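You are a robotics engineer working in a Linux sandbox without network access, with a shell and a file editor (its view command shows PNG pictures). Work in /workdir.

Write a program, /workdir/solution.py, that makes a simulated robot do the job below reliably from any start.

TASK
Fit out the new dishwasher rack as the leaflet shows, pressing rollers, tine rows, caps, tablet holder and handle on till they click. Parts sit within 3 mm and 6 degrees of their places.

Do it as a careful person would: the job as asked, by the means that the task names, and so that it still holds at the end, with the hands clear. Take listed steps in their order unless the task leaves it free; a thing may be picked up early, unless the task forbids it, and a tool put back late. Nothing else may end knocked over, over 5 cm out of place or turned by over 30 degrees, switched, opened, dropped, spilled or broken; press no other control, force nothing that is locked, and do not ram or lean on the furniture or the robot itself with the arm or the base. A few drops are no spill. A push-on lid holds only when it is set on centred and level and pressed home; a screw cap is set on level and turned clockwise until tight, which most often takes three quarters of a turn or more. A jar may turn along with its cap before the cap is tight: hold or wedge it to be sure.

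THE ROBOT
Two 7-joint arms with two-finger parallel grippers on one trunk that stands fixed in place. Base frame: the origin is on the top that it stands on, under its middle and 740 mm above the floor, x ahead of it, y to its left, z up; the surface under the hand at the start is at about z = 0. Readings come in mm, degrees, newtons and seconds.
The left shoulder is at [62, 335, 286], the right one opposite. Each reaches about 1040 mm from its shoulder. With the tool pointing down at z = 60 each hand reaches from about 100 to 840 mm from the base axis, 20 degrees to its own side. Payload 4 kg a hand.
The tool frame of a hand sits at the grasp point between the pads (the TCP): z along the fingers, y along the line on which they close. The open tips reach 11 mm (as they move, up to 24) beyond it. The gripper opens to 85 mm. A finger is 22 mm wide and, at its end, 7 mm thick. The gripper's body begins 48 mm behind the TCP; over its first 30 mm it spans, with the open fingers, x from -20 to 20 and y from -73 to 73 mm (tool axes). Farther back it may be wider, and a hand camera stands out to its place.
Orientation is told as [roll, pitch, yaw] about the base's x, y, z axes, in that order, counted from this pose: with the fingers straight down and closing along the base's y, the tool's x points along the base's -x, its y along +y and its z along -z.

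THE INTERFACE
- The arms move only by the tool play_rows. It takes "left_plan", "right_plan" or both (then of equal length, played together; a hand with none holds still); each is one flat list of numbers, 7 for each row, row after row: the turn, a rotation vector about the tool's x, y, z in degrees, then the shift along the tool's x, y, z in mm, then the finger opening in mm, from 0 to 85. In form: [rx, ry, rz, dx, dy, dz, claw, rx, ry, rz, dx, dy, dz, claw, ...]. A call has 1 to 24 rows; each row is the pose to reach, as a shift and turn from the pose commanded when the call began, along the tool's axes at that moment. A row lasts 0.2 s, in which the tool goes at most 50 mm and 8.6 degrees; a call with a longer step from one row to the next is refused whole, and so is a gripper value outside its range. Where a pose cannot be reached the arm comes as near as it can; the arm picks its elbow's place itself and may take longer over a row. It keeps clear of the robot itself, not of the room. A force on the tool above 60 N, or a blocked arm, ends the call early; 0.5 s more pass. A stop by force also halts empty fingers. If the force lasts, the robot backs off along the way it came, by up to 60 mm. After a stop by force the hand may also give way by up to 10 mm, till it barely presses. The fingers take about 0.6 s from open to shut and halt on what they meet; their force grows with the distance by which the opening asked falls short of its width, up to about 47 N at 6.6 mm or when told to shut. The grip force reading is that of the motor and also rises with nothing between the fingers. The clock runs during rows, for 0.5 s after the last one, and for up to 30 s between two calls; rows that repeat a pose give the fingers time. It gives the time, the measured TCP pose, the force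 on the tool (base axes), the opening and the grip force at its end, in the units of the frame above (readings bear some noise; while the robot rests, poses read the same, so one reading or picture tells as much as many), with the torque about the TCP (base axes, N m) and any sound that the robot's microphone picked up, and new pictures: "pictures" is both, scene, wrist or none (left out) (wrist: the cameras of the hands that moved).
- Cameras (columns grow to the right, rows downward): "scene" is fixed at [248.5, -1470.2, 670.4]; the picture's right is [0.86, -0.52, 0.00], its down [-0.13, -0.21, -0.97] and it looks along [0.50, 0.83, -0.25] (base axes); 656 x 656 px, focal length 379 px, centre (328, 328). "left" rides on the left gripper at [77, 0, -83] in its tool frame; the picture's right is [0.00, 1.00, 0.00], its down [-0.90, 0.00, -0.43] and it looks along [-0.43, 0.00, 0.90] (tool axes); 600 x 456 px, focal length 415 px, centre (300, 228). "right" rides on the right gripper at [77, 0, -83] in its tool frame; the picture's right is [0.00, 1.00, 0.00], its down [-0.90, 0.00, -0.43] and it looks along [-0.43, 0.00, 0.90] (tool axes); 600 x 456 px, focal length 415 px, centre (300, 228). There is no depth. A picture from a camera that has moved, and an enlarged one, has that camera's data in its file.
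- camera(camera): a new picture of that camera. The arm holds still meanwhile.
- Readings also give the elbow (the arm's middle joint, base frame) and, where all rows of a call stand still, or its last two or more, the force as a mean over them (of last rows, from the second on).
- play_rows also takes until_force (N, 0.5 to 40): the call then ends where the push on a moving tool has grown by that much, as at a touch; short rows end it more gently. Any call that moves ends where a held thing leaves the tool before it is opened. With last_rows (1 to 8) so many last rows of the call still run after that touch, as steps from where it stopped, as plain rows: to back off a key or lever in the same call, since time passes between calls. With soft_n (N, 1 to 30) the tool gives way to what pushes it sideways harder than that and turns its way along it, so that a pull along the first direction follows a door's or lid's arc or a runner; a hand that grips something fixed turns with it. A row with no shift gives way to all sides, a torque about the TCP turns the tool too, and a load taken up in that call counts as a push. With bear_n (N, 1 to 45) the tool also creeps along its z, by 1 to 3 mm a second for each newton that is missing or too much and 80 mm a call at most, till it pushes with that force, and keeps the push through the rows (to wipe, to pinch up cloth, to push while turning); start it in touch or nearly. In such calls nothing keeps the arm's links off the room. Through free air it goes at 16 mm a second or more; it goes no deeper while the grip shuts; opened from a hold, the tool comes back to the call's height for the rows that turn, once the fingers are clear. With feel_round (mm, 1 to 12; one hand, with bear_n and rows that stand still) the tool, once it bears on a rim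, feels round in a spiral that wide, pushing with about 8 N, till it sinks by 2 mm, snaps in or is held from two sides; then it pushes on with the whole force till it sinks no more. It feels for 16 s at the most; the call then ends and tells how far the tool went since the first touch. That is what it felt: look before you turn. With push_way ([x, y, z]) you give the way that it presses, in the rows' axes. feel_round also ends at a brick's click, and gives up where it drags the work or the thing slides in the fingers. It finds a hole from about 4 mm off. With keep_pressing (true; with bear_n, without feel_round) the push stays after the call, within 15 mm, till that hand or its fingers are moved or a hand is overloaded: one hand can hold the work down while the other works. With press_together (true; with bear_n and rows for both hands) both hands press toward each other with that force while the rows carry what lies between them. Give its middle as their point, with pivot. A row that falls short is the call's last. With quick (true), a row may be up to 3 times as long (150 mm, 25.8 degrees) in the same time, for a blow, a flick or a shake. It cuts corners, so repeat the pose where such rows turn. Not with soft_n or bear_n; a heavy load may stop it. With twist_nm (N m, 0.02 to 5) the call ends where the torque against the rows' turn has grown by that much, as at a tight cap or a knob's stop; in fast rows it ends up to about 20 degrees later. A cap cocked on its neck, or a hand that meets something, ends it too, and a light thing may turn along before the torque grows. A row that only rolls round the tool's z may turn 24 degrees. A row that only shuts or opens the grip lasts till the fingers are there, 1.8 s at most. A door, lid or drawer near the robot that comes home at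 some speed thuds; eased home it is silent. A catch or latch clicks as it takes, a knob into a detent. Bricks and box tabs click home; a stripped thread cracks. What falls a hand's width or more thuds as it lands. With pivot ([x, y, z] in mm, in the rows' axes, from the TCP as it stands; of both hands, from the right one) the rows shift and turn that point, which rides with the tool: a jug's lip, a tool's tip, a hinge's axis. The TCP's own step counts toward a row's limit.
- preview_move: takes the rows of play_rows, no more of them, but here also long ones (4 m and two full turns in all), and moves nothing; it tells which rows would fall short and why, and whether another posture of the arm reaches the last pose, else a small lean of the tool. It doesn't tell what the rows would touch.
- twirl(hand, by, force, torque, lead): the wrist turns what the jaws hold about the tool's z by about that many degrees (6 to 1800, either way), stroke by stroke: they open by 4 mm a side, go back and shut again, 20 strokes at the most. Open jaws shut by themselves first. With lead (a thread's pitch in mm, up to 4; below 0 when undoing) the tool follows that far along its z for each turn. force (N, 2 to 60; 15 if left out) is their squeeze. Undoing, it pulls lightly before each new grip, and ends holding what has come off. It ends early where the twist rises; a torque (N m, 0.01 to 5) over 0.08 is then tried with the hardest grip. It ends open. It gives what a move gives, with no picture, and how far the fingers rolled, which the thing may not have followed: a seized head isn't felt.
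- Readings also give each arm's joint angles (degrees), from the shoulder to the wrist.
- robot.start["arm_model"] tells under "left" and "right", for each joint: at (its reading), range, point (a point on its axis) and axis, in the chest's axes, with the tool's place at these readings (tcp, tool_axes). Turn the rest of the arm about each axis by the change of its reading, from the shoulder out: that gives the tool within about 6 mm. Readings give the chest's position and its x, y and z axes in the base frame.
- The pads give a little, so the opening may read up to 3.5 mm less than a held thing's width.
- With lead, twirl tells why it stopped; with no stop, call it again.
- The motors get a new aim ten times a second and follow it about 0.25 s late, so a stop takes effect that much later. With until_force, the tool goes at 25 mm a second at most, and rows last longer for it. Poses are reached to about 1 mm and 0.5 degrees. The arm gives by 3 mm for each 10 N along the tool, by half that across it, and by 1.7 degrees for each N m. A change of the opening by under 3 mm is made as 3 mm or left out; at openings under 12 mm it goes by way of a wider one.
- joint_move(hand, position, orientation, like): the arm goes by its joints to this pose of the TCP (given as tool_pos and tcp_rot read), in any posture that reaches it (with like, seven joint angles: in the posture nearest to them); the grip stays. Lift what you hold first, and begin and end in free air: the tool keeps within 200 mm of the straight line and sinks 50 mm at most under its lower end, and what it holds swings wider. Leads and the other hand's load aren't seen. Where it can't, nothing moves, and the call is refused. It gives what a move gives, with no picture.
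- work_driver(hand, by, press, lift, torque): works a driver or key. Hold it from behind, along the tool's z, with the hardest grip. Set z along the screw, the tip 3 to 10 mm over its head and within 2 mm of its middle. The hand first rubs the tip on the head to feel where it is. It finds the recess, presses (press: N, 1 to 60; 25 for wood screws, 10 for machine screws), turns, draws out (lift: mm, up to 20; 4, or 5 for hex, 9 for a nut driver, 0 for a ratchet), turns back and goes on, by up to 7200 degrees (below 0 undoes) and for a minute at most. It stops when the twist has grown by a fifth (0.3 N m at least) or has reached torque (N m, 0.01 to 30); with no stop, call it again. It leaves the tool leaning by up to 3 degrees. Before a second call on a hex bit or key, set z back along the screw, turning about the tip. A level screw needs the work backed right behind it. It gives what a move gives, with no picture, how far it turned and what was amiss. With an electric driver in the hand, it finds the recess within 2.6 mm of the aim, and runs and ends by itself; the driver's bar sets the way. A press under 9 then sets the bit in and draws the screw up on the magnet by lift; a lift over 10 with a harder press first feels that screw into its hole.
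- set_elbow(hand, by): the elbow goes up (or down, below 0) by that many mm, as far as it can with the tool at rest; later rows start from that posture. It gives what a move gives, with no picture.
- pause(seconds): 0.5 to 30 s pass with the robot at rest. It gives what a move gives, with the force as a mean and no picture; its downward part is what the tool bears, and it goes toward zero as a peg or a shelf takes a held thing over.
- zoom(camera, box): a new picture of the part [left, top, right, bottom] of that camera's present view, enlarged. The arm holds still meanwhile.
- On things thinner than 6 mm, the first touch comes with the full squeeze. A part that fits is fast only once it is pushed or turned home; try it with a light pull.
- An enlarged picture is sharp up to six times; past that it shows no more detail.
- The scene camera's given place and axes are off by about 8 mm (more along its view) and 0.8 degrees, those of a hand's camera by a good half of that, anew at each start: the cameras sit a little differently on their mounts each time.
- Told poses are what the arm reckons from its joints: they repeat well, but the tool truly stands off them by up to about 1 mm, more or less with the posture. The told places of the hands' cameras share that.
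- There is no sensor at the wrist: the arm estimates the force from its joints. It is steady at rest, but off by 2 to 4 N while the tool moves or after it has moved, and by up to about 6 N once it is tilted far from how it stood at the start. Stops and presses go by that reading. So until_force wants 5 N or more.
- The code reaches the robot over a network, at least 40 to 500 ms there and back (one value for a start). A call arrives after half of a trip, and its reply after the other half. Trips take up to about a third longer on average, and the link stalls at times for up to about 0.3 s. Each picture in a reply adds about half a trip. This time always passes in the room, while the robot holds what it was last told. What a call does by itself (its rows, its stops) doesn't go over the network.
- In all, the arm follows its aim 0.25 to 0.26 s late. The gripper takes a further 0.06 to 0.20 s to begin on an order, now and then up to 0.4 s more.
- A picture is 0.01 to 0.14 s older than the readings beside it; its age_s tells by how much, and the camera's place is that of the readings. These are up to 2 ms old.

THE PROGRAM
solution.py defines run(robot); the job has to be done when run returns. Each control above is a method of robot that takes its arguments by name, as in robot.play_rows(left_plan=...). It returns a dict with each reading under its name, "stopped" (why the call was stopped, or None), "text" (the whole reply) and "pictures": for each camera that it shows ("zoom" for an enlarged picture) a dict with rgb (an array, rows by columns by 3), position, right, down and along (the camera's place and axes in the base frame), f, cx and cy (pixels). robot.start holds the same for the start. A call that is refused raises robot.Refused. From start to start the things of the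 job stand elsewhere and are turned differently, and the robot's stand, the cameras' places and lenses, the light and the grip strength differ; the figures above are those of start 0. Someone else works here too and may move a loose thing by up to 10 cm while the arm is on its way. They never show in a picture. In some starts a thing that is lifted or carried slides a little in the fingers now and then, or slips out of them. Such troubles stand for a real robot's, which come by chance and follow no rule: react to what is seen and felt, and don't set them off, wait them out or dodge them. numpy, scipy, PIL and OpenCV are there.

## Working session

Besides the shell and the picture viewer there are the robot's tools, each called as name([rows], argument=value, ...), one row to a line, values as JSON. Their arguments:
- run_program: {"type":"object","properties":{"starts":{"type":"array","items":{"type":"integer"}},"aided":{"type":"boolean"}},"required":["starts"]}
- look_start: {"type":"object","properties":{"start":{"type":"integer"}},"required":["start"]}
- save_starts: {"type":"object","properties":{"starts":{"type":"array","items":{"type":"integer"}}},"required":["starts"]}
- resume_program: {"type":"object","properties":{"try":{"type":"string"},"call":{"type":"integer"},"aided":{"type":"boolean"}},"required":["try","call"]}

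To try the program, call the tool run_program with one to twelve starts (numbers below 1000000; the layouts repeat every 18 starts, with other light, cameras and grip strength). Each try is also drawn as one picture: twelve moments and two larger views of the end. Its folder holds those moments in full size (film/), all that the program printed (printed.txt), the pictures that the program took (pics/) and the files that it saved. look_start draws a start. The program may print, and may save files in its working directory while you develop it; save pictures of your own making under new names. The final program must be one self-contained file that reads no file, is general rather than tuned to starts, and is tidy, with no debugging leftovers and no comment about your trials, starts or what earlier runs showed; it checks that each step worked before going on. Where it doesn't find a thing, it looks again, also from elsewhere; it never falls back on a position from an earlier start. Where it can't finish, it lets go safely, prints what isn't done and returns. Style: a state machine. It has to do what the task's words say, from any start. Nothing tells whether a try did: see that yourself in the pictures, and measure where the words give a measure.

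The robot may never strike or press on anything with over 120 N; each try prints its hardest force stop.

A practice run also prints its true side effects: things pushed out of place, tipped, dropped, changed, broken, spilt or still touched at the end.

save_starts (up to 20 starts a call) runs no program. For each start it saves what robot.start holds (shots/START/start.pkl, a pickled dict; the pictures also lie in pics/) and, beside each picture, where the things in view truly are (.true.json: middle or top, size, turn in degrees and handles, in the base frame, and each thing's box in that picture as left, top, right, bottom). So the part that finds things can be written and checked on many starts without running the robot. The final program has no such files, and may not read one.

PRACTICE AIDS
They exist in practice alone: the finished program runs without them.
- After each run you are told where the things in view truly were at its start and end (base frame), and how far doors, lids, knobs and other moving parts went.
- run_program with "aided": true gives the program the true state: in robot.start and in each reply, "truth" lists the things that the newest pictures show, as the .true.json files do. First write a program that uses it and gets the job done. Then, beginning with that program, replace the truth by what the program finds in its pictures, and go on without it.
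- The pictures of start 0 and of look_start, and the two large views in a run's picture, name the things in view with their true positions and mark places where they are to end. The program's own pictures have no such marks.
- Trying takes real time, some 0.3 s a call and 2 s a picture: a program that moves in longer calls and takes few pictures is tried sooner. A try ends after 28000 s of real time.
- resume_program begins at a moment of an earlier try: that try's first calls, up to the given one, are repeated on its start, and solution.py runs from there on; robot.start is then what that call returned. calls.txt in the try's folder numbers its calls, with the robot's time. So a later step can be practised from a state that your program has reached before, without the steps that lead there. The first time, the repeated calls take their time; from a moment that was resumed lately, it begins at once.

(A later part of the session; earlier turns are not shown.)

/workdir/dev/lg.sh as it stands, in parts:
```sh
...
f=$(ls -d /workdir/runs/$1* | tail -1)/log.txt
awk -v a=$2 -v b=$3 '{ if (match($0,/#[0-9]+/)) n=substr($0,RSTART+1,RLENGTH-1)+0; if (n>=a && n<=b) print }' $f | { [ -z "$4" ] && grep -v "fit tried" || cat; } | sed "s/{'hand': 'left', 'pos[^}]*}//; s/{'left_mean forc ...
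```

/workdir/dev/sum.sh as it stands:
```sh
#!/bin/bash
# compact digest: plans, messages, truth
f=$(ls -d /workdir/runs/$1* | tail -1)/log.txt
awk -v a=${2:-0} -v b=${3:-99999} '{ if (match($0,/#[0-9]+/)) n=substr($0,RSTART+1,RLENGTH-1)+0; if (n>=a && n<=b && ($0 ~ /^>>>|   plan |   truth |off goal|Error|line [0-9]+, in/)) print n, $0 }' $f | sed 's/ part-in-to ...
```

run_program(starts=[36,39,42,48,49,52,38,43,45,41], aided=true)

```text
start 36: the program ran to its end; ended at 3632 s after 1734 calls; force stops 0; side effects: none; picture: runs/032_start36/film.png
truly, at the start (base frame, mm): wire rack frame middle [462.0, 394.0, 44.0], turned 46.0 degrees; cutlery holder middle [663.0, 529.0, 35.0], turned 45.0 degrees; cutlery divider middle [723.0, 588.0, 45.0], turned 45.0 degrees; tine row middle [371.0, -11.0, 30.0], turned 45.0 degrees; tine row middle [334.0, 26.0, 30.0], turned 45.0 degrees; tine row middle [298.0, 63.0, 30.0], turned 45.0 degrees; tine row middle [260.0, 126.0, 12.0], turned -124.0 degrees; rack handle middle [167.0, 130.0, 13.0], turned -143.0 degrees; roller clip middle [764.0, 410.0, 21.0], turned 45.0 degrees; roller clip middle [803.0, 449.0, 21.0], turned 45.0 degrees; roller clip middle [841.0, 488.0, 21.0], turned 45.0 degrees; roller clip middle [945.0, 568.0, 9.0], turned -127.0 degrees; prong cap middle [435.0, 117.0, 11.0], turned 173.0 degrees; prong cap middle [447.0, 68.0, 11.0], turned -172.0 degrees; prong cap middle [522.0, 96.0, 7.0], turned -4.0 degrees; prong cap middle [369.0, 192.0, 11.0], turned -58.0 degrees
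truly, at the end (base frame, mm): wire rack frame middle [455.0, 387.0, 44.0], turned 47.0 degrees; cutlery holder middle [490.0, 481.0, 41.0], turned 47.0 degrees; cutlery divider middle [490.0, 483.0, 55.0], turned 47.0 degrees; tine row middle [406.0, 371.0, 36.0], turned 47.0 degrees; tine row middle [438.0, 341.0, 36.0], turned 47.0 degrees; tine row middle [471.0, 311.0, 36.0], turned 47.0 degrees; tine row middle [374.0, 400.0, 36.0], turned -133.0 degrees; rack handle middle [530.0, 317.0, 63.0], turned 47.0 degrees; roller clip middle [398.0, 232.0, 19.0], turned 49.0 degrees; roller clip middle [301.0, 322.0, 19.0], turned -133.0 degrees; roller clip middle [605.0, 455.0, 19.0], turned -133.0 degrees; tablet holder middle [561.0, 414.0, 24.0], turned 35.0 degrees; parts tray middle [311.0, 92.0, 6.0], turned 45.0 degrees; leaflet middle [282.0, 568.0, 133.0], turned 45.0 degrees
roller clip: it did not go on its seat
roller clip: it did not go on its seat
fitted a roller clip
roller clip: it is not home
fitted a roller clip
fitted a roller clip
roller clip: it did not go on its seat
roller clip: it did not go on its seat
roller clip: it slipped out
roller clip: it did not go on its seat
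roller clip: it did not go on its seat
roller clip: it slipped out
fitted a roller clip
fitted a tine row
fitted a tine row
fitted a tine row
fitted a tine row
fitted a prong cap
fitted a prong cap
prong cap: it has moved
fitted a prong cap
fitted a prong cap
fitted a prong cap
fitted a prong cap
fitted a tablet holder
fitted a cutlery holder
fitted a cutlery divider
fitted a handle
the rack is fitted out

start 39: the program ran to its end; ended at 1482 s after 790 calls; force stops 0; side effects: rk tines0 is still touched; picture: runs/032_start39/film.png
truly, at the start (base frame, mm): wire rack frame middle [463.0, 385.0, 44.0], turned 45.0 degrees; cutlery holder middle [663.0, 529.0, 35.0], turned 45.0 degrees; cutlery divider middle [722.0, 589.0, 45.0], turned 45.0 degrees; tine row middle [371.0, -10.0, 30.0], turned 45.0 degrees; tine row middle [334.0, 26.0, 30.0], turned 45.0 degrees; tine row middle [298.0, 63.0, 30.0], turned 45.0 degrees; tine row middle [261.0, 100.0, 30.0], turned 45.0 degrees; rack handle middle [198.0, 168.0, 13.0], turned 55.0 degrees; roller clip middle [764.0, 410.0, 21.0], turned 45.0 degrees; roller clip middle [802.0, 449.0, 21.0], turned 45.0 degrees; roller clip middle [841.0, 488.0, 21.0], turned 45.0 degrees; prong cap middle [451.0, 62.0, 11.0], turned -125.0 degrees; prong cap middle [445.0, 117.0, 11.0], turned -137.0 degrees; prong cap middle [342.0, 190.0, 11.0], turned 80.0 degrees; prong cap middle [281.0, 202.0, 11.0], turned 72.0 degrees; prong cap middle [420.0, 101.0, 11.0], turned -6.0 degrees
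truly, at the end (base frame, mm): wire rack frame middle [462.0, 385.0, 44.0], turned 45.0 degrees; cutlery holder middle [663.0, 529.0, 35.0], turned 45.0 degrees; cutlery divider middle [722.0, 589.0, 45.0], turned 45.0 degrees; tine row middle [240.0, 56.0, 373.0], turned 145.0 degrees; tine row middle [413.0, 370.0, 36.0], turned 45.0 degrees; tine row middle [445.0, 339.0, 36.0], turned 45.0 degrees; tine row middle [476.0, 308.0, 36.0], turned 45.0 degrees; rack handle middle [198.0, 168.0, 13.0], turned 55.0 degrees; roller clip middle [401.0, 232.0, 19.0], turned 45.0 degrees; roller clip middle [307.0, 325.0, 19.0], turned -135.0 degrees; roller clip middle [615.0, 448.0, 19.0], turned -133.0 degrees; roller clip middle [521.0, 541.0, 19.0], turned 45.0 degrees; prong cap middle [453.0, 61.0, 11.0], turned -32.0 degrees; prong cap middle [446.0, 116.0, 11.0], turned -45.0 degrees; prong cap middle [344.0, 190.0, 11.0], turned -13.0 degrees; prong cap middle [282.0, 202.0, 11.0], turned -21.0 degrees
fitted a roller clip
fitted a roller clip
fitted a roller clip
fitted a roller clip
fitted a tine row
fitted a tine row
fitted a tine row
tine row: it is not home
tine row: it is not where it was seen
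stopping: no tine row was found
not fitted: tine row, prong cap, prong cap, prong cap, prong cap, prong cap, prong cap, tablet holder, cutlery holder, cutlery divider, handle

start 42: the program ran to its end; ended at 2443 s after 1277 calls; force stops 0; side effects: none; picture: runs/032_start42/film.png
truly, at the start (base frame, mm): wire rack frame middle [483.0, 328.0, 44.0], turned 123.0 degrees; cutlery holder middle [640.0, 540.0, 35.0], turned 46.0 degrees; cutlery divider middle [699.0, 600.0, 45.0], turned 46.0 degrees; tine row middle [365.0, 1.0, 30.0], turned 46.0 degrees; tine row middle [328.0, 37.0, 30.0], turned 46.0 degrees; tine row middle [290.0, 73.0, 30.0], turned 46.0 degrees; tine row middle [252.0, 109.0, 30.0], turned 46.0 degrees; rack handle middle [133.0, 210.0, 9.0], turned 6.0 degrees; roller clip middle [741.0, 422.0, 21.0], turned 46.0 degrees; roller clip middle [780.0, 462.0, 21.0], turned 46.0 degrees; roller clip middle [819.0, 501.0, 21.0], turned 46.0 degrees; roller clip middle [790.0, 586.0, 13.0], turned -60.0 degrees; prong cap middle [381.0, 172.0, 11.0], turned -96.0 degrees; prong cap middle [437.0, 65.0, 11.0], turned -19.0 degrees; prong cap middle [406.0, 108.0, 11.0], turned 28.0 degrees; prong cap middle [270.0, 255.0, 11.0], turned -50.0 degrees
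truly, at the end (base frame, mm): wire rack frame middle [481.0, 330.0, 44.0], turned 123.0 degrees; cutlery holder middle [399.0, 386.0, 41.0], turned -57.0 degrees; cutlery divider middle [398.0, 386.0, 55.0], turned 123.0 degrees; tine row middle [448.0, 255.0, 36.0], turned 123.0 degrees; tine row middle [485.0, 279.0, 36.0], turned 123.0 degrees; tine row middle [522.0, 303.0, 36.0], turned 123.0 degrees; tine row middle [559.0, 327.0, 36.0], turned 123.0 degrees; rack handle middle [567.0, 386.0, 63.0], turned -57.0 degrees; roller clip middle [617.0, 237.0, 19.0], turned 123.0 degrees; roller clip middle [506.0, 165.0, 19.0], turned 123.0 degrees; roller clip middle [452.0, 492.0, 19.0], turned -57.0 degrees; roller clip middle [341.0, 420.0, 19.0], turned 123.0 degrees; prong cap middle [403.0, 255.0, 87.0], turned 62.0 degrees; prong cap middle [366.0, 312.0, 87.0], turned 70.0 degrees; prong cap middle [384.0, 284.0, 87.0], turned 3.0 degrees; prong cap middle [440.0, 198.0, 87.0], turned 63.0 degrees
fitted a roller clip
fitted a roller clip
fitted a roller clip
fitted a roller clip
fitted a tine row
fitted a tine row
fitted a tine row
fitted a tine row
fitted a prong cap
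fitted a prong cap
fitted a prong cap
fitted a prong cap
fitted a prong cap
fitted a prong cap
fitted a tablet holder
fitted a cutlery holder
cutlery divider: it slid in the fingers
fitted a cutlery divider
handle: it slid in the fingers
fitted a handle
the rack is fitted out

start 48: the program ran to its end; ended at 2456 s after 1336 calls; force stops 0; side effects: none; picture: runs/032_start48/film.png
truly, at the start (base frame, mm): wire rack frame middle [530.0, 338.0, 44.0], turned 115.0 degrees; cutlery holder middle [663.0, 529.0, 35.0], turned 45.0 degrees; cutlery divider middle [722.0, 589.0, 45.0], turned 45.0 degrees; tine row middle [391.0, -19.0, 30.0], turned 47.0 degrees; tine row middle [353.0, 17.0, 30.0], turned 47.0 degrees; tine row middle [119.0, 173.0, 9.0], turned 40.0 degrees; tine row middle [319.0, 59.0, 12.0], turned -144.0 degrees; rack handle middle [245.0, 114.0, 13.0], turned 42.0 degrees; roller clip middle [764.0, 410.0, 21.0], turned 45.0 degrees; roller clip middle [802.0, 449.0, 21.0], turned 45.0 degrees; roller clip middle [841.0, 488.0, 21.0], turned 45.0 degrees; roller clip middle [901.0, 558.0, 21.0], turned 120.0 degrees; prong cap middle [483.0, 93.0, 11.0], turned -50.0 degrees; prong cap middle [415.0, 132.0, 11.0], turned 108.0 degrees; prong cap middle [373.0, 134.0, 11.0], turned 0.0 degrees; prong cap middle [308.0, 235.0, 11.0], turned 123.0 degrees
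truly, at the end (base frame, mm): wire rack frame middle [532.0, 337.0, 44.0], turned 115.0 degrees; cutlery holder middle [458.0, 403.0, 41.0], turned -65.0 degrees; cutlery divider middle [456.0, 403.0, 55.0], turned 116.0 degrees; tine row middle [569.0, 305.0, 36.0], turned 115.0 degrees; tine row middle [609.0, 324.0, 36.0], turned 115.0 degrees; tine row middle [530.0, 286.0, 36.0], turned -65.0 degrees; tine row middle [490.0, 267.0, 36.0], turned -65.0 degrees; rack handle middle [625.0, 381.0, 63.0], turned 115.0 degrees; roller clip middle [655.0, 227.0, 19.0], turned 115.0 degrees; roller clip middle [536.0, 170.0, 19.0], turned 115.0 degrees; roller clip middle [524.0, 502.0, 19.0], turned -65.0 degrees; roller clip middle [405.0, 445.0, 19.0], turned 115.0 degrees; prong cap middle [416.0, 335.0, 87.0], turned 100.0 degrees; prong cap middle [430.0, 304.0, 87.0], turned 127.0 degrees; prong cap middle [489.0, 181.0, 87.0], turned -94.0 degrees; prong cap middle [445.0, 273.0, 87.0], turned -125.0 degrees
fitted a roller clip
fitted a roller clip
fitted a roller clip
fitted a roller clip
fitted a tine row
fitted a tine row
fitted a tine row
fitted a tine row
fitted a prong cap
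fitted a prong cap
fitted a prong cap
fitted a prong cap
fitted a prong cap
fitted a prong cap
fitted a tablet holder
fitted a cutlery holder
fitted a cutlery divider
fitted a handle
the rack is fitted out

start 49: the program ran to its end; ended at 2819 s after 1427 calls; force stops 0; side effects: none; picture: runs/032_start49/film.png
truly, at the start (base frame, mm): wire rack frame middle [503.0, 353.0, 44.0], turned 45.0 degrees; cutlery holder middle [652.0, 539.0, 35.0], turned 45.0 degrees; cutlery divider middle [712.0, 598.0, 45.0], turned 45.0 degrees; tine row middle [371.0, -10.0, 30.0], turned 45.0 degrees; tine row middle [334.0, 26.0, 30.0], turned 45.0 degrees; tine row middle [298.0, 63.0, 30.0], turned 45.0 degrees; tine row middle [265.0, 117.0, 12.0], turned 39.0 degrees; rack handle middle [129.0, 220.0, 9.0], turned -154.0 degrees; roller clip middle [752.0, 420.0, 21.0], turned 45.0 degrees; roller clip middle [791.0, 459.0, 21.0], turned 45.0 degrees; roller clip middle [830.0, 497.0, 21.0], turned 45.0 degrees; roller clip middle [767.0, 708.0, 21.0], turned -11.0 degrees; prong cap middle [473.0, 71.0, 11.0], turned 74.0 degrees; prong cap middle [283.0, 247.0, 11.0], turned 78.0 degrees; prong cap middle [474.0, 24.0, 7.0], turned -135.0 degrees; prong cap middle [437.0, 99.0, 11.0], turned -49.0 degrees
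truly, at the end (base frame, mm): wire rack frame middle [501.0, 351.0, 44.0], turned 45.0 degrees; cutlery holder middle [539.0, 444.0, 41.0], turned 45.0 degrees; cutlery divider middle [538.0, 445.0, 55.0], turned 45.0 degrees; tine row middle [452.0, 336.0, 36.0], turned 45.0 degrees; tine row middle [483.0, 305.0, 36.0], turned 45.0 degrees; tine row middle [515.0, 274.0, 36.0], turned 45.0 degrees; tine row middle [421.0, 367.0, 36.0], turned -135.0 degrees; rack handle middle [574.0, 278.0, 63.0], turned -135.0 degrees; roller clip middle [439.0, 198.0, 19.0], turned 45.0 degrees; roller clip middle [346.0, 291.0, 19.0], turned 45.0 degrees; roller clip middle [653.0, 414.0, 19.0], turned -134.0 degrees; tablet holder middle [608.0, 374.0, 24.0], turned -152.0 degrees; parts tray middle [311.0, 92.0, 6.0], turned 45.0 degrees; leaflet middle [281.0, 527.0, 133.0], turned 57.0 degrees
fitted a roller clip
roller clip: it did not go on its seat
fitted a roller clip
fitted a roller clip
fitted a roller clip
fitted a tine row
fitted a tine row
fitted a tine row
fitted a tine row
prong cap: it is not where it was seen
fitted a prong cap
fitted a prong cap
fitted a prong cap
fitted a prong cap
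fitted a prong cap
fitted a prong cap
fitted a tablet holder
fitted a cutlery holder
fitted a cutlery divider
handle: it has moved
handle: it has moved
fitted a handle
the rack is fitted out

start 52: the program ran to its end; ended at 1434 s after 815 calls; force stops 0; side effects: none; picture: runs/032_start52/film.png
truly, at the start (base frame, mm): wire rack frame middle [494.0, 360.0, 44.0], turned -134.0 degrees; cutlery holder middle [663.0, 529.0, 35.0], turned 45.0 degrees; cutlery divider middle [722.0, 589.0, 45.0], turned 45.0 degrees; tine row middle [371.0, -10.0, 30.0], turned 45.0 degrees; tine row middle [334.0, 26.0, 30.0], turned 45.0 degrees; tine row middle [298.0, 63.0, 30.0], turned 45.0 degrees; tine row middle [261.0, 100.0, 30.0], turned 45.0 degrees; rack handle middle [146.0, 204.0, 9.0], turned 12.0 degrees; roller clip middle [764.0, 410.0, 21.0], turned 45.0 degrees; roller clip middle [802.0, 449.0, 21.0], turned 45.0 degrees; roller clip middle [841.0, 488.0, 21.0], turned 45.0 degrees; roller clip middle [827.0, 690.0, 9.0], turned -146.0 degrees; prong cap middle [427.0, 83.0, 11.0], turned 108.0 degrees; prong cap middle [324.0, 230.0, 11.0], turned -101.0 degrees; prong cap middle [298.0, 187.0, 11.0], turned 118.0 degrees; prong cap middle [385.0, 208.0, 7.0], turned 128.0 degrees
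truly, at the end (base frame, mm): wire rack frame middle [493.0, 361.0, 44.0], turned -134.0 degrees; cutlery holder middle [663.0, 529.0, 35.0], turned 45.0 degrees; cutlery divider middle [722.0, 589.0, 45.0], turned 45.0 degrees; tine row middle [519.0, 385.0, 36.0], turned -135.0 degrees; tine row middle [541.0, 376.0, 36.0], turned -134.0 degrees; tine row middle [510.0, 407.0, 36.0], turned -134.0 degrees; tine row middle [478.0, 437.0, 36.0], turned -134.0 degrees; rack handle middle [146.0, 204.0, 9.0], turned 12.0 degrees; roller clip middle [552.0, 514.0, 19.0], turned -134.0 degrees; roller clip middle [647.0, 423.0, 19.0], turned -132.0 degrees; roller clip middle [341.0, 295.0, 19.0], turned -135.0 degrees; roller clip middle [437.0, 204.0, 19.0], turned -134.0 degrees; prong cap middle [425.0, 82.0, 11.0], turned -163.0 degrees; prong cap middle [217.0, 201.0, 11.0], turned 121.0 degrees; prong cap middle [322.0, 230.0, 11.0], turned 169.0 degrees; prong cap middle [296.0, 186.0, 11.0], turned -153.0 degrees
fitted a roller clip
fitted a roller clip
fitted a roller clip
roller clip: it did not go on its seat
fitted a roller clip
fitted a tine row
fitted a tine row
tine row: it slipped out
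tine row: it could not be brought to its seat
tine row: it could not be brought to its seat
tine row: it could not be brought to its seat
tine row: it could not be brought to its seat
tine row: it could not be brought to its seat
tine row: it could not be brought to its seat
tine row: it could not be brought to its seat
tine row: it could not be brought to its seat
tine row: it could not be brought to its seat
tine row: it slipped out
tine row: it is not where it was seen
tine row: it is not where it was seen
stopping: no tine row was found
not fitted: tine row, tine row, prong cap, prong cap, prong cap, prong cap, prong cap, prong cap, tablet holder, cutlery holder, cutlery divider, handle

start 38: the program ran to its end; ended at 2379 s after 1226 calls; force stops 0; side effects: none; picture: runs/032_start38/film.png
truly, at the start (base frame, mm): wire rack frame middle [485.0, 359.0, 44.0], turned 44.0 degrees; cutlery holder middle [663.0, 529.0, 35.0], turned 45.0 degrees; cutlery divider middle [722.0, 589.0, 45.0], turned 45.0 degrees; tine row middle [364.0, -16.0, 30.0], turned 42.0 degrees; tine row middle [329.0, 23.0, 30.0], turned 42.0 degrees; tine row middle [295.0, 62.0, 30.0], turned 42.0 degrees; tine row middle [260.0, 100.0, 30.0], turned 42.0 degrees; rack handle middle [199.0, 131.0, 15.0], turned 42.0 degrees; roller clip middle [764.0, 410.0, 21.0], turned 45.0 degrees; roller clip middle [802.0, 449.0, 21.0], turned 45.0 degrees; roller clip middle [841.0, 488.0, 21.0], turned 45.0 degrees; roller clip middle [925.0, 597.0, 9.0], turned -96.0 degrees; prong cap middle [446.0, 64.0, 14.0], turned 42.0 degrees; prong cap middle [445.0, 106.0, 11.0], turned -60.0 degrees; prong cap middle [409.0, 147.0, 11.0], turned -63.0 degrees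; prong cap middle [366.0, 151.0, 11.0], turned -99.0 degrees
truly, at the end (base frame, mm): wire rack frame middle [484.0, 356.0, 44.0], turned 44.0 degrees; cutlery holder middle [525.0, 448.0, 41.0], turned 44.0 degrees; cutlery divider middle [525.0, 449.0, 55.0], turned 45.0 degrees; tine row middle [405.0, 373.0, 36.0], turned 44.0 degrees; tine row middle [435.0, 342.0, 36.0], turned 44.0 degrees; tine row middle [466.0, 310.0, 36.0], turned 44.0 degrees; tine row middle [497.0, 279.0, 36.0], turned 44.0 degrees; rack handle middle [556.0, 282.0, 63.0], turned 44.0 degrees; roller clip middle [421.0, 204.0, 19.0], turned 44.0 degrees; roller clip middle [328.0, 298.0, 19.0], turned -136.0 degrees; roller clip middle [638.0, 417.0, 19.0], turned -134.0 degrees; roller clip middle [545.0, 511.0, 19.0], turned 44.0 degrees; prong cap middle [323.0, 346.0, 87.0], turned 71.0 degrees; prong cap middle [444.0, 465.0, 87.0], turned -30.0 degrees; prong cap middle [420.0, 442.0, 87.0], turned -90.0 degrees; prong cap middle [371.0, 394.0, 87.0], turned 74.0 degrees
roller clip: it has moved
roller clip: it is not where it was seen
fitted a roller clip
fitted a roller clip
fitted a roller clip
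fitted a roller clip
fitted a tine row
fitted a tine row
fitted a tine row
fitted a tine row
fitted a prong cap
fitted a prong cap
fitted a prong cap
fitted a prong cap
fitted a prong cap
fitted a prong cap
fitted a tablet holder
fitted a cutlery holder
fitted a cutlery divider
fitted a handle
the rack is fitted out

start 43: the program ran to its end; ended at 2960 s after 1351 calls; force stops 0; side effects: none; picture: runs/032_start43/film.png
truly, at the start (base frame, mm): wire rack frame middle [459.0, 400.0, 44.0], turned 41.0 degrees; cutlery holder middle [663.0, 529.0, 35.0], turned 45.0 degrees; cutlery divider middle [722.0, 589.0, 45.0], turned 45.0 degrees; tine row middle [371.0, -10.0, 30.0], turned 45.0 degrees; tine row middle [334.0, 26.0, 30.0], turned 45.0 degrees; tine row middle [298.0, 63.0, 30.0], turned 45.0 degrees; tine row middle [261.0, 100.0, 30.0], turned 45.0 degrees; rack handle middle [198.0, 127.0, 15.0], turned 45.0 degrees; roller clip middle [764.0, 410.0, 21.0], turned 45.0 degrees; roller clip middle [802.0, 449.0, 21.0], turned 45.0 degrees; roller clip middle [841.0, 488.0, 21.0], turned 45.0 degrees; roller clip middle [965.0, 544.0, 9.0], turned 60.0 degrees; prong cap middle [460.0, 95.0, 11.0], turned 168.0 degrees; prong cap middle [423.0, 134.0, 11.0], turned -93.0 degrees; prong cap middle [272.0, 173.0, 11.0], turned -123.0 degrees; prong cap middle [450.0, 57.0, 11.0], turned -160.0 degrees
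truly, at the end (base frame, mm): wire rack frame middle [467.0, 369.0, 44.0], turned 41.0 degrees; cutlery holder middle [512.0, 459.0, 41.0], turned 41.0 degrees; cutlery divider middle [512.0, 460.0, 55.0], turned 41.0 degrees; tine row middle [388.0, 391.0, 36.0], turned -139.0 degrees; tine row middle [417.0, 357.0, 36.0], turned -139.0 degrees; tine row middle [446.0, 324.0, 36.0], turned 41.0 degrees; tine row middle [475.0, 291.0, 36.0], turned 41.0 degrees; rack handle middle [535.0, 292.0, 63.0], turned -139.0 degrees; roller clip middle [395.0, 221.0, 19.0], turned 42.0 degrees; roller clip middle [308.0, 320.0, 19.0], turned -139.0 degrees; roller clip middle [623.0, 422.0, 19.0], turned -139.0 degrees; roller clip middle [536.0, 521.0, 19.0], turned 41.0 degrees; prong cap middle [407.0, 458.0, 87.0], turned -63.0 degrees; prong cap middle [382.0, 436.0, 87.0], turned -65.0 degrees; prong cap middle [356.0, 413.0, 87.0], turned 7.0 degrees; prong cap middle [331.0, 391.0, 87.0], turned 40.0 degrees
fitted a roller clip
fitted a roller clip
roller clip: it slid in the fingers
fitted a roller clip
fitted a roller clip
fitted a tine row
fitted a tine row
fitted a tine row
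tine row: it is not home
tine row: it is not where it was seen
tine row: no way to take it was found
tine row: the fingers met something
fitted a tine row
fitted a prong cap
fitted a prong cap
fitted a prong cap
fitted a prong cap
fitted a prong cap
fitted a prong cap
fitted a tablet holder
fitted a cutlery holder
fitted a cutlery divider
fitted a handle
the rack is fitted out

start 45: the program ran to its end; ended at 2652 s after 1343 calls; force stops 0; side effects: none; picture: runs/032_start45/film.png
truly, at the start (base frame, mm): wire rack frame middle [452.0, 397.0, 44.0], turned 38.0 degrees; cutlery holder middle [663.0, 529.0, 35.0], turned 45.0 degrees; cutlery divider middle [723.0, 588.0, 45.0], turned 45.0 degrees; tine row middle [371.0, -11.0, 30.0], turned 45.0 degrees; tine row middle [334.0, 26.0, 30.0], turned 45.0 degrees; tine row middle [298.0, 63.0, 30.0], turned 45.0 degrees; tine row middle [261.0, 100.0, 30.0], turned 45.0 degrees; rack handle middle [198.0, 127.0, 15.0], turned 45.0 degrees; roller clip middle [764.0, 410.0, 21.0], turned 45.0 degrees; roller clip middle [803.0, 449.0, 21.0], turned 45.0 degrees; roller clip middle [841.0, 488.0, 21.0], turned 45.0 degrees; roller clip middle [908.0, 501.0, 13.0], turned 108.0 degrees; prong cap middle [450.0, 142.0, 7.0], turned 122.0 degrees; prong cap middle [277.0, 176.0, 11.0], turned 78.0 degrees; prong cap middle [378.0, 145.0, 14.0], turned 45.0 degrees; prong cap middle [397.0, 109.0, 11.0], turned -62.0 degrees
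truly, at the end (base frame, mm): wire rack frame middle [451.0, 395.0, 44.0], turned 38.0 degrees; cutlery holder middle [501.0, 482.0, 41.0], turned 38.0 degrees; cutlery divider middle [502.0, 483.0, 55.0], turned 38.0 degrees; tine row middle [373.0, 421.0, 36.0], turned 38.0 degrees; tine row middle [400.0, 386.0, 36.0], turned -142.0 degrees; tine row middle [427.0, 352.0, 36.0], turned -142.0 degrees; tine row middle [454.0, 317.0, 36.0], turned 38.0 degrees; rack handle middle [514.0, 313.0, 63.0], turned 38.0 degrees; roller clip middle [610.0, 437.0, 19.0], turned -142.0 degrees; roller clip middle [370.0, 251.0, 19.0], turned 38.0 degrees; roller clip middle [289.0, 356.0, 19.0], turned -142.0 degrees; roller clip middle [529.0, 542.0, 19.0], turned 39.0 degrees; prong cap middle [424.0, 508.0, 87.0], turned 97.0 degrees; prong cap middle [370.0, 467.0, 87.0], turned -66.0 degrees; prong cap middle [289.0, 404.0, 87.0], turned 82.0 degrees; prong cap middle [397.0, 487.0, 87.0], turned -37.0 degrees
roller clip: it slipped out
fitted a roller clip
fitted a roller clip
fitted a roller clip
fitted a roller clip
fitted a tine row
fitted a tine row
fitted a tine row
fitted a tine row
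fitted a prong cap
fitted a prong cap
fitted a prong cap
fitted a prong cap
fitted a prong cap
fitted a prong cap
tablet holder: the fingers met something
tablet holder: the fingers met something
tablet holder: the fingers met something
tablet holder: the fingers met something
tablet holder: the fingers met something
tablet holder: the fingers met something
fitted a tablet holder
fitted a cutlery holder
fitted a cutlery divider
fitted a handle
the rack is fitted out

start 41: the program ran to its end; ended at 2538 s after 1341 calls; force stops 0; side effects: none; picture: runs/032_start41/film.png
truly, at the start (base frame, mm): wire rack frame middle [499.0, 369.0, 44.0], turned -60.0 degrees; cutlery holder middle [650.0, 544.0, 35.0], turned 43.0 degrees; cutlery divider middle [711.0, 601.0, 45.0], turned 43.0 degrees; tine row middle [371.0, -11.0, 30.0], turned 45.0 degrees; tine row middle [334.0, 26.0, 30.0], turned 45.0 degrees; tine row middle [298.0, 63.0, 30.0], turned 45.0 degrees; tine row middle [230.0, 133.0, 13.0], turned 170.0 degrees; rack handle middle [143.0, 198.0, 9.0], turned -133.0 degrees; roller clip middle [747.0, 422.0, 21.0], turned 43.0 degrees; roller clip middle [787.0, 460.0, 21.0], turned 43.0 degrees; roller clip middle [827.0, 498.0, 21.0], turned 43.0 degrees; roller clip middle [897.0, 537.0, 13.0], turned -150.0 degrees; prong cap middle [385.0, 180.0, 11.0], turned 134.0 degrees; prong cap middle [474.0, 134.0, 7.0], turned -41.0 degrees; prong cap middle [424.0, 79.0, 11.0], turned -17.0 degrees; prong cap middle [312.0, 219.0, 11.0], turned 50.0 degrees
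truly, at the end (base frame, mm): wire rack frame middle [499.0, 371.0, 44.0], turned -60.0 degrees; cutlery holder middle [578.0, 312.0, 41.0], turned -60.0 degrees; cutlery divider middle [578.0, 311.0, 55.0], turned -60.0 degrees; tine row middle [497.0, 422.0, 36.0], turned -60.0 degrees; tine row middle [459.0, 400.0, 36.0], turned -60.0 degrees; tine row middle [421.0, 378.0, 36.0], turned -60.0 degrees; tine row middle [535.0, 444.0, 36.0], turned 120.0 degrees; rack handle middle [410.0, 319.0, 63.0], turned -60.0 degrees; roller clip middle [367.0, 470.0, 19.0], turned -60.0 degrees; roller clip middle [481.0, 537.0, 19.0], turned -58.0 degrees; roller clip middle [520.0, 208.0, 19.0], turned 120.0 degrees; roller clip middle [634.0, 274.0, 19.0], turned -60.0 degrees; prong cap middle [580.0, 442.0, 87.0], turned -165.0 degrees; prong cap middle [615.0, 383.0, 87.0], turned -159.0 degrees; prong cap middle [598.0, 412.0, 87.0], turned -152.0 degrees; prong cap middle [563.0, 471.0, 87.0], turned -149.0 degrees
fitted a roller clip
fitted a roller clip
fitted a roller clip
roller clip: no way to take it was found
fitted a roller clip
fitted a tine row
fitted a tine row
fitted a tine row
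fitted a tine row
fitted a prong cap
fitted a prong cap
fitted a prong cap
fitted a prong cap
fitted a prong cap
fitted a prong cap
fitted a tablet holder
fitted a cutlery holder
fitted a cutlery divider
fitted a handle
the rack is fitted out
```

```bash
cd /workdir; dev/sum.sh 032_start39 | tail -1 | cut -c1-700; dev/sum.sh 032_start43 | sed -n 8p | cut -c1-1200; grep -n "not home" runs/032_start39/log.txt runs/032_start43/log.txt; awk '/== align/{s=""} {s=s"\n"$0} /not home/{print s; exit}' runs/032_start39/log.txt | sed "s/{'hand': 'left', 'pos[^}]*}//; s/{'left_mean force.*//; s/{'until_force': \([0-9]*\).0}/u\1/; s/ \+/ /g" | cut -c1-130
```

```text
>>> fitted a tine row;533 T row [0.7 -0.1 -0.1] 0 mine 0 [10.0, 62.0];539 T row [1.3 -0.6 -0.2] 0 mine 0 [4.0, 56.0];539 plan S5.7 h1 14d/0>14d/0 g64,64;566 off goal j [-0.2 -0.5 1.7 0.1 -0.5 -0.2] ;575 >>> tine row: it is not home;575 T row [-30.1 33.7 0.7] 0 mine 1 [10.0, 62.0];581 >>> tine row: it is not where it was seen;581 T row [-30.1 33.7 0.7] 0 mine 1 [10.0, 62.0];590 T cap [2.5 41.2 18.2] 90 mine 15 [2.0, 19.0];639 T row [-20.7 55.3 -95.4] 27 mine 11 [64.0, 169.0];789 >>> stopping: no tine row was found;789 >>> not fitted: tine row, prong cap, prong cap, prong cap, prong cap, prong cap, prong cap, tablet holder, cutlery holder, cutlery divider, handle;
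>>> fitted a tine row;485 T row [0.3 -0.2 0.2] 0 mine 0 [10.0, 62.0];490 T row [0.2 -0.1 -0.4] 0 mine 0 [4.0, 56.0];490 plan S5.7 h1 14d/0>14d/0 g64,64;518 off goal j [-1.8 0.7 1.7 -1.2 -2. -1.] ;527 >>> tine row: it is not home;527 T row [-29. 35.6 0.9] 0 mine 1 [10.0, 62.0];533 >>> tine row: it is not where it was seen;533 T row [-29. 35.6 0.9] 0 mine 1 [10.0, 62.0];583 T row [-45.2 34.2 -94.5] 49 mine 7 [68.0, 181.0];594 T row [-105.7 168.7 14.8] 96 mine 51 [-4.0, 18.0];594 >>> tine row: no way to take it was found;608 T row [0.3 1. -0.1] 96 mine 95 [-4.0, 18.0];608 plan r0:14.3 h1 34d/0>59u/0 g62,62;642 T row [-0.1 -0.7 -0.2] 0 mine 0 [4.0, 56.0];642 plan S5.7 h1 14d/0>15d/0 g64,64;655 >>> tine row: the fingers met something;665 T row [-0.2 -0.7 -0.1] 0 mine 0 [4.0, 56.0];665 plan S6.1 h1 14u/0>15u/0 g64,64;696 off goal j [0.2 -0.4 1.4 -0.3 -0.1 -0.] ;706 T row [0.1 -0. 0.2] 0 mine 0 [11.0, 63.0];720 
runs/032_start39/log.txt:938:>>> tine row: it is not home
runs/032_start43/log.txt:903:>>> tine row: it is not home

== align #554 t=1073 cpu=65
 #555 play u7 n=10 p[390.6 394.3 71.2] F[-1.1 -0.3 0.2] w56.4/36 
 #556 camera
 fit held tine row sup 0.82 n222 d[ 0.1 0.1 -0.5 -0.5 -1.1 -3.4] at[-6.4 0.2 19.3] 
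 fit follow rack sup 0.72 n319 d[-0.2 0.3 -0. -0.1 -0.1 0. ] at[463.1 386.1 44. ] 
== press_on #556 t=1076 cpu=65
 #557 play n=3 p[390.8 394.5 64.8] F[-0.2 -0.2 0.4] w56.4/36 
 #558 play n=2 p[390.8 394.6 65. ] F[-0.3 -0.2 0.4] w56.4/36 
 #559 play n=2 p[390.3 394.8 64.9] F[-0.4 0. 0.6] w56.4/36 
 #560 play u7 n=11 p[390.5 394.3 55. ] F[ 0.7 -0.9 1.2] w56.4/36 {'stopped': "stopped in row 10 (left hand): the force on the tool
 #561 play n=2 p[390.5 394.4 54.8] F[ 0.8 -1. 7.8] w56.4/36 
 #562 play n=2 p[390.5 394.4 54.8] F[ 0.2 -1.1 12.8] w56.4/36 
 #563 play n=2 p[390.6 394.4 54.7] F[-0.3 -1. 15.5] w56.4/36 
 #564 play n=2 p[390.7 394.4 54.7] F[-0.7 -1.2 18. ] w56.4/36 
 #565 play n=2 p[390.6 394.2 54.8] F[0. 0.7 6.2] w56.4/37 
== judge #565 t=1087 cpu=65
 #566 camera
 fit held tine row sup 0.80 n172 d[ 0.1 0.1 -0.3 -0.1 -0.5 -3.1] at[-6.7 0.4 19.5] 
 fit follow rack sup 0.69 n195 d[-0.1 0. 0. -0.1 -0.1 -0.1] at[463. 386.1 44. ] 
 off goal j [-0.2 -0.5 1.7 0.1 -0.5 -0.2] 
== release #566 t=1087 cpu=66
 #567 play n=1 p[390.8 394.4 54.9] F[ 1.4 -0.1 0.2] w64.4/0 
 #568 play n=5 p[390.7 394. 77.7] F[ 0.2 -0.8 -1. ] w64.4/0 
 #569 play n=3 p[390.3 394.4 115.1] F[-1.3 1.3 -0.2] w64.4/0 
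 #570 play n=1 p[390.3 394.4 114.9] F[-1.4 1.3 -0.2] w85.2/0 
== verify #570 t=1093 cpu=66
 #571 join n=0 p[405.4 359.8 152.5] F[-1.6 -0.1 -1.3] w85.2/0 
 #572 camera
 #573 join n=0 p[382. 380. 156.1] F[-0.4 -0.3 -1.4] w85.2/0 
 #574 join n=0 p[354.5 393. 157.9] F[-1.5 -0.7 -0.6] w85.2/0 
 #575 camera
 fit follow rack sup 0.62 n1523 d[-0.2 -1.8 0.2 -0. 0. 0.3] at[462.9 384.2 44.2] 
 fit follow rack sup 0.62 n1526 d[ 0.1 -0. 0.2 -0. 0. 0. ] at[462.9 384.2 44.2] 
 fit verify tine row sup 0.14 n626 d[-0.4 1.1 0.9 0.1 1.2 -1.7] at[382.9 403.7 36.7] 
>>> tine row: it is not home
```

```bash
cd /workdir && ls && wc -l src/* && cat build.sh && ls dev && ls -d runs/* 2>/dev/null | tail -30; df -h . | tail -1
```

```text
__pycache__
build.sh
data
dev
pics
runs
shots
solution.py
src
start0
   266 src/10_geometry.py
   206 src/20_models.py
   320 src/30_vision.py
    72 src/35_finding.py
   150 src/38_kinds.py
   198 src/40_scene.py
   145 src/50_arm.py
   265 src/60_planning.py
   129 src/70_hand.py
   448 src/80_job.py
  2199 total
#!/bin/bash
cd /workdir
if [ "$1" = final ]; then cat src/*.py > solution.py; else cat src/*.py dev/debug.py > solution.py; [ -n "$1" ] && echo "$1" >> solution.py; fi
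python3 -m py_compile solution.py && wc -l solution.py
arm0.py
base.py
c1.py
c2.py
c3.py
d1.py
d2.py
d3.py
d4.py
debug.py
e1.py
e2.py
e3.py
f1.py
f2.py
f3.py
f4.py
g1.py
h1.py
h2.py
h3.py
h4.py
h5.py
hs.py
i1.py
k1.py
lg.sh
lib.py
p1.py
p2.py
p3.py
r1.py
shapefit.py
shapes_p.py
show.py
snaps.py
sub.py
sum.sh
t1.py
t2.py
t3.py
t4.py
util.py
v1.py
why.py
x1.py
x2.py
x3.py
x4.py
x5.py
runs/029_start0
runs/029_start5
runs/029_start6
runs/029_start9
runs/030_start1
runs/030_start10
runs/030_start11
runs/030_start14
runs/030_start4
runs/030_start5
runs/030_start8
runs/030_start9
runs/031_start19
runs/031_start22
runs/031_start26
runs/031_start28
runs/031_start29
runs/031_start32
runs/031_start33
runs/031_start35
runs/032_start36
runs/032_start38
runs/032_start39
runs/032_start41
runs/032_start42
runs/032_start43
runs/032_start45
runs/032_start48
runs/032_start49
runs/032_start52
/dev/vda        252G  3.5G   78G   5% /
```

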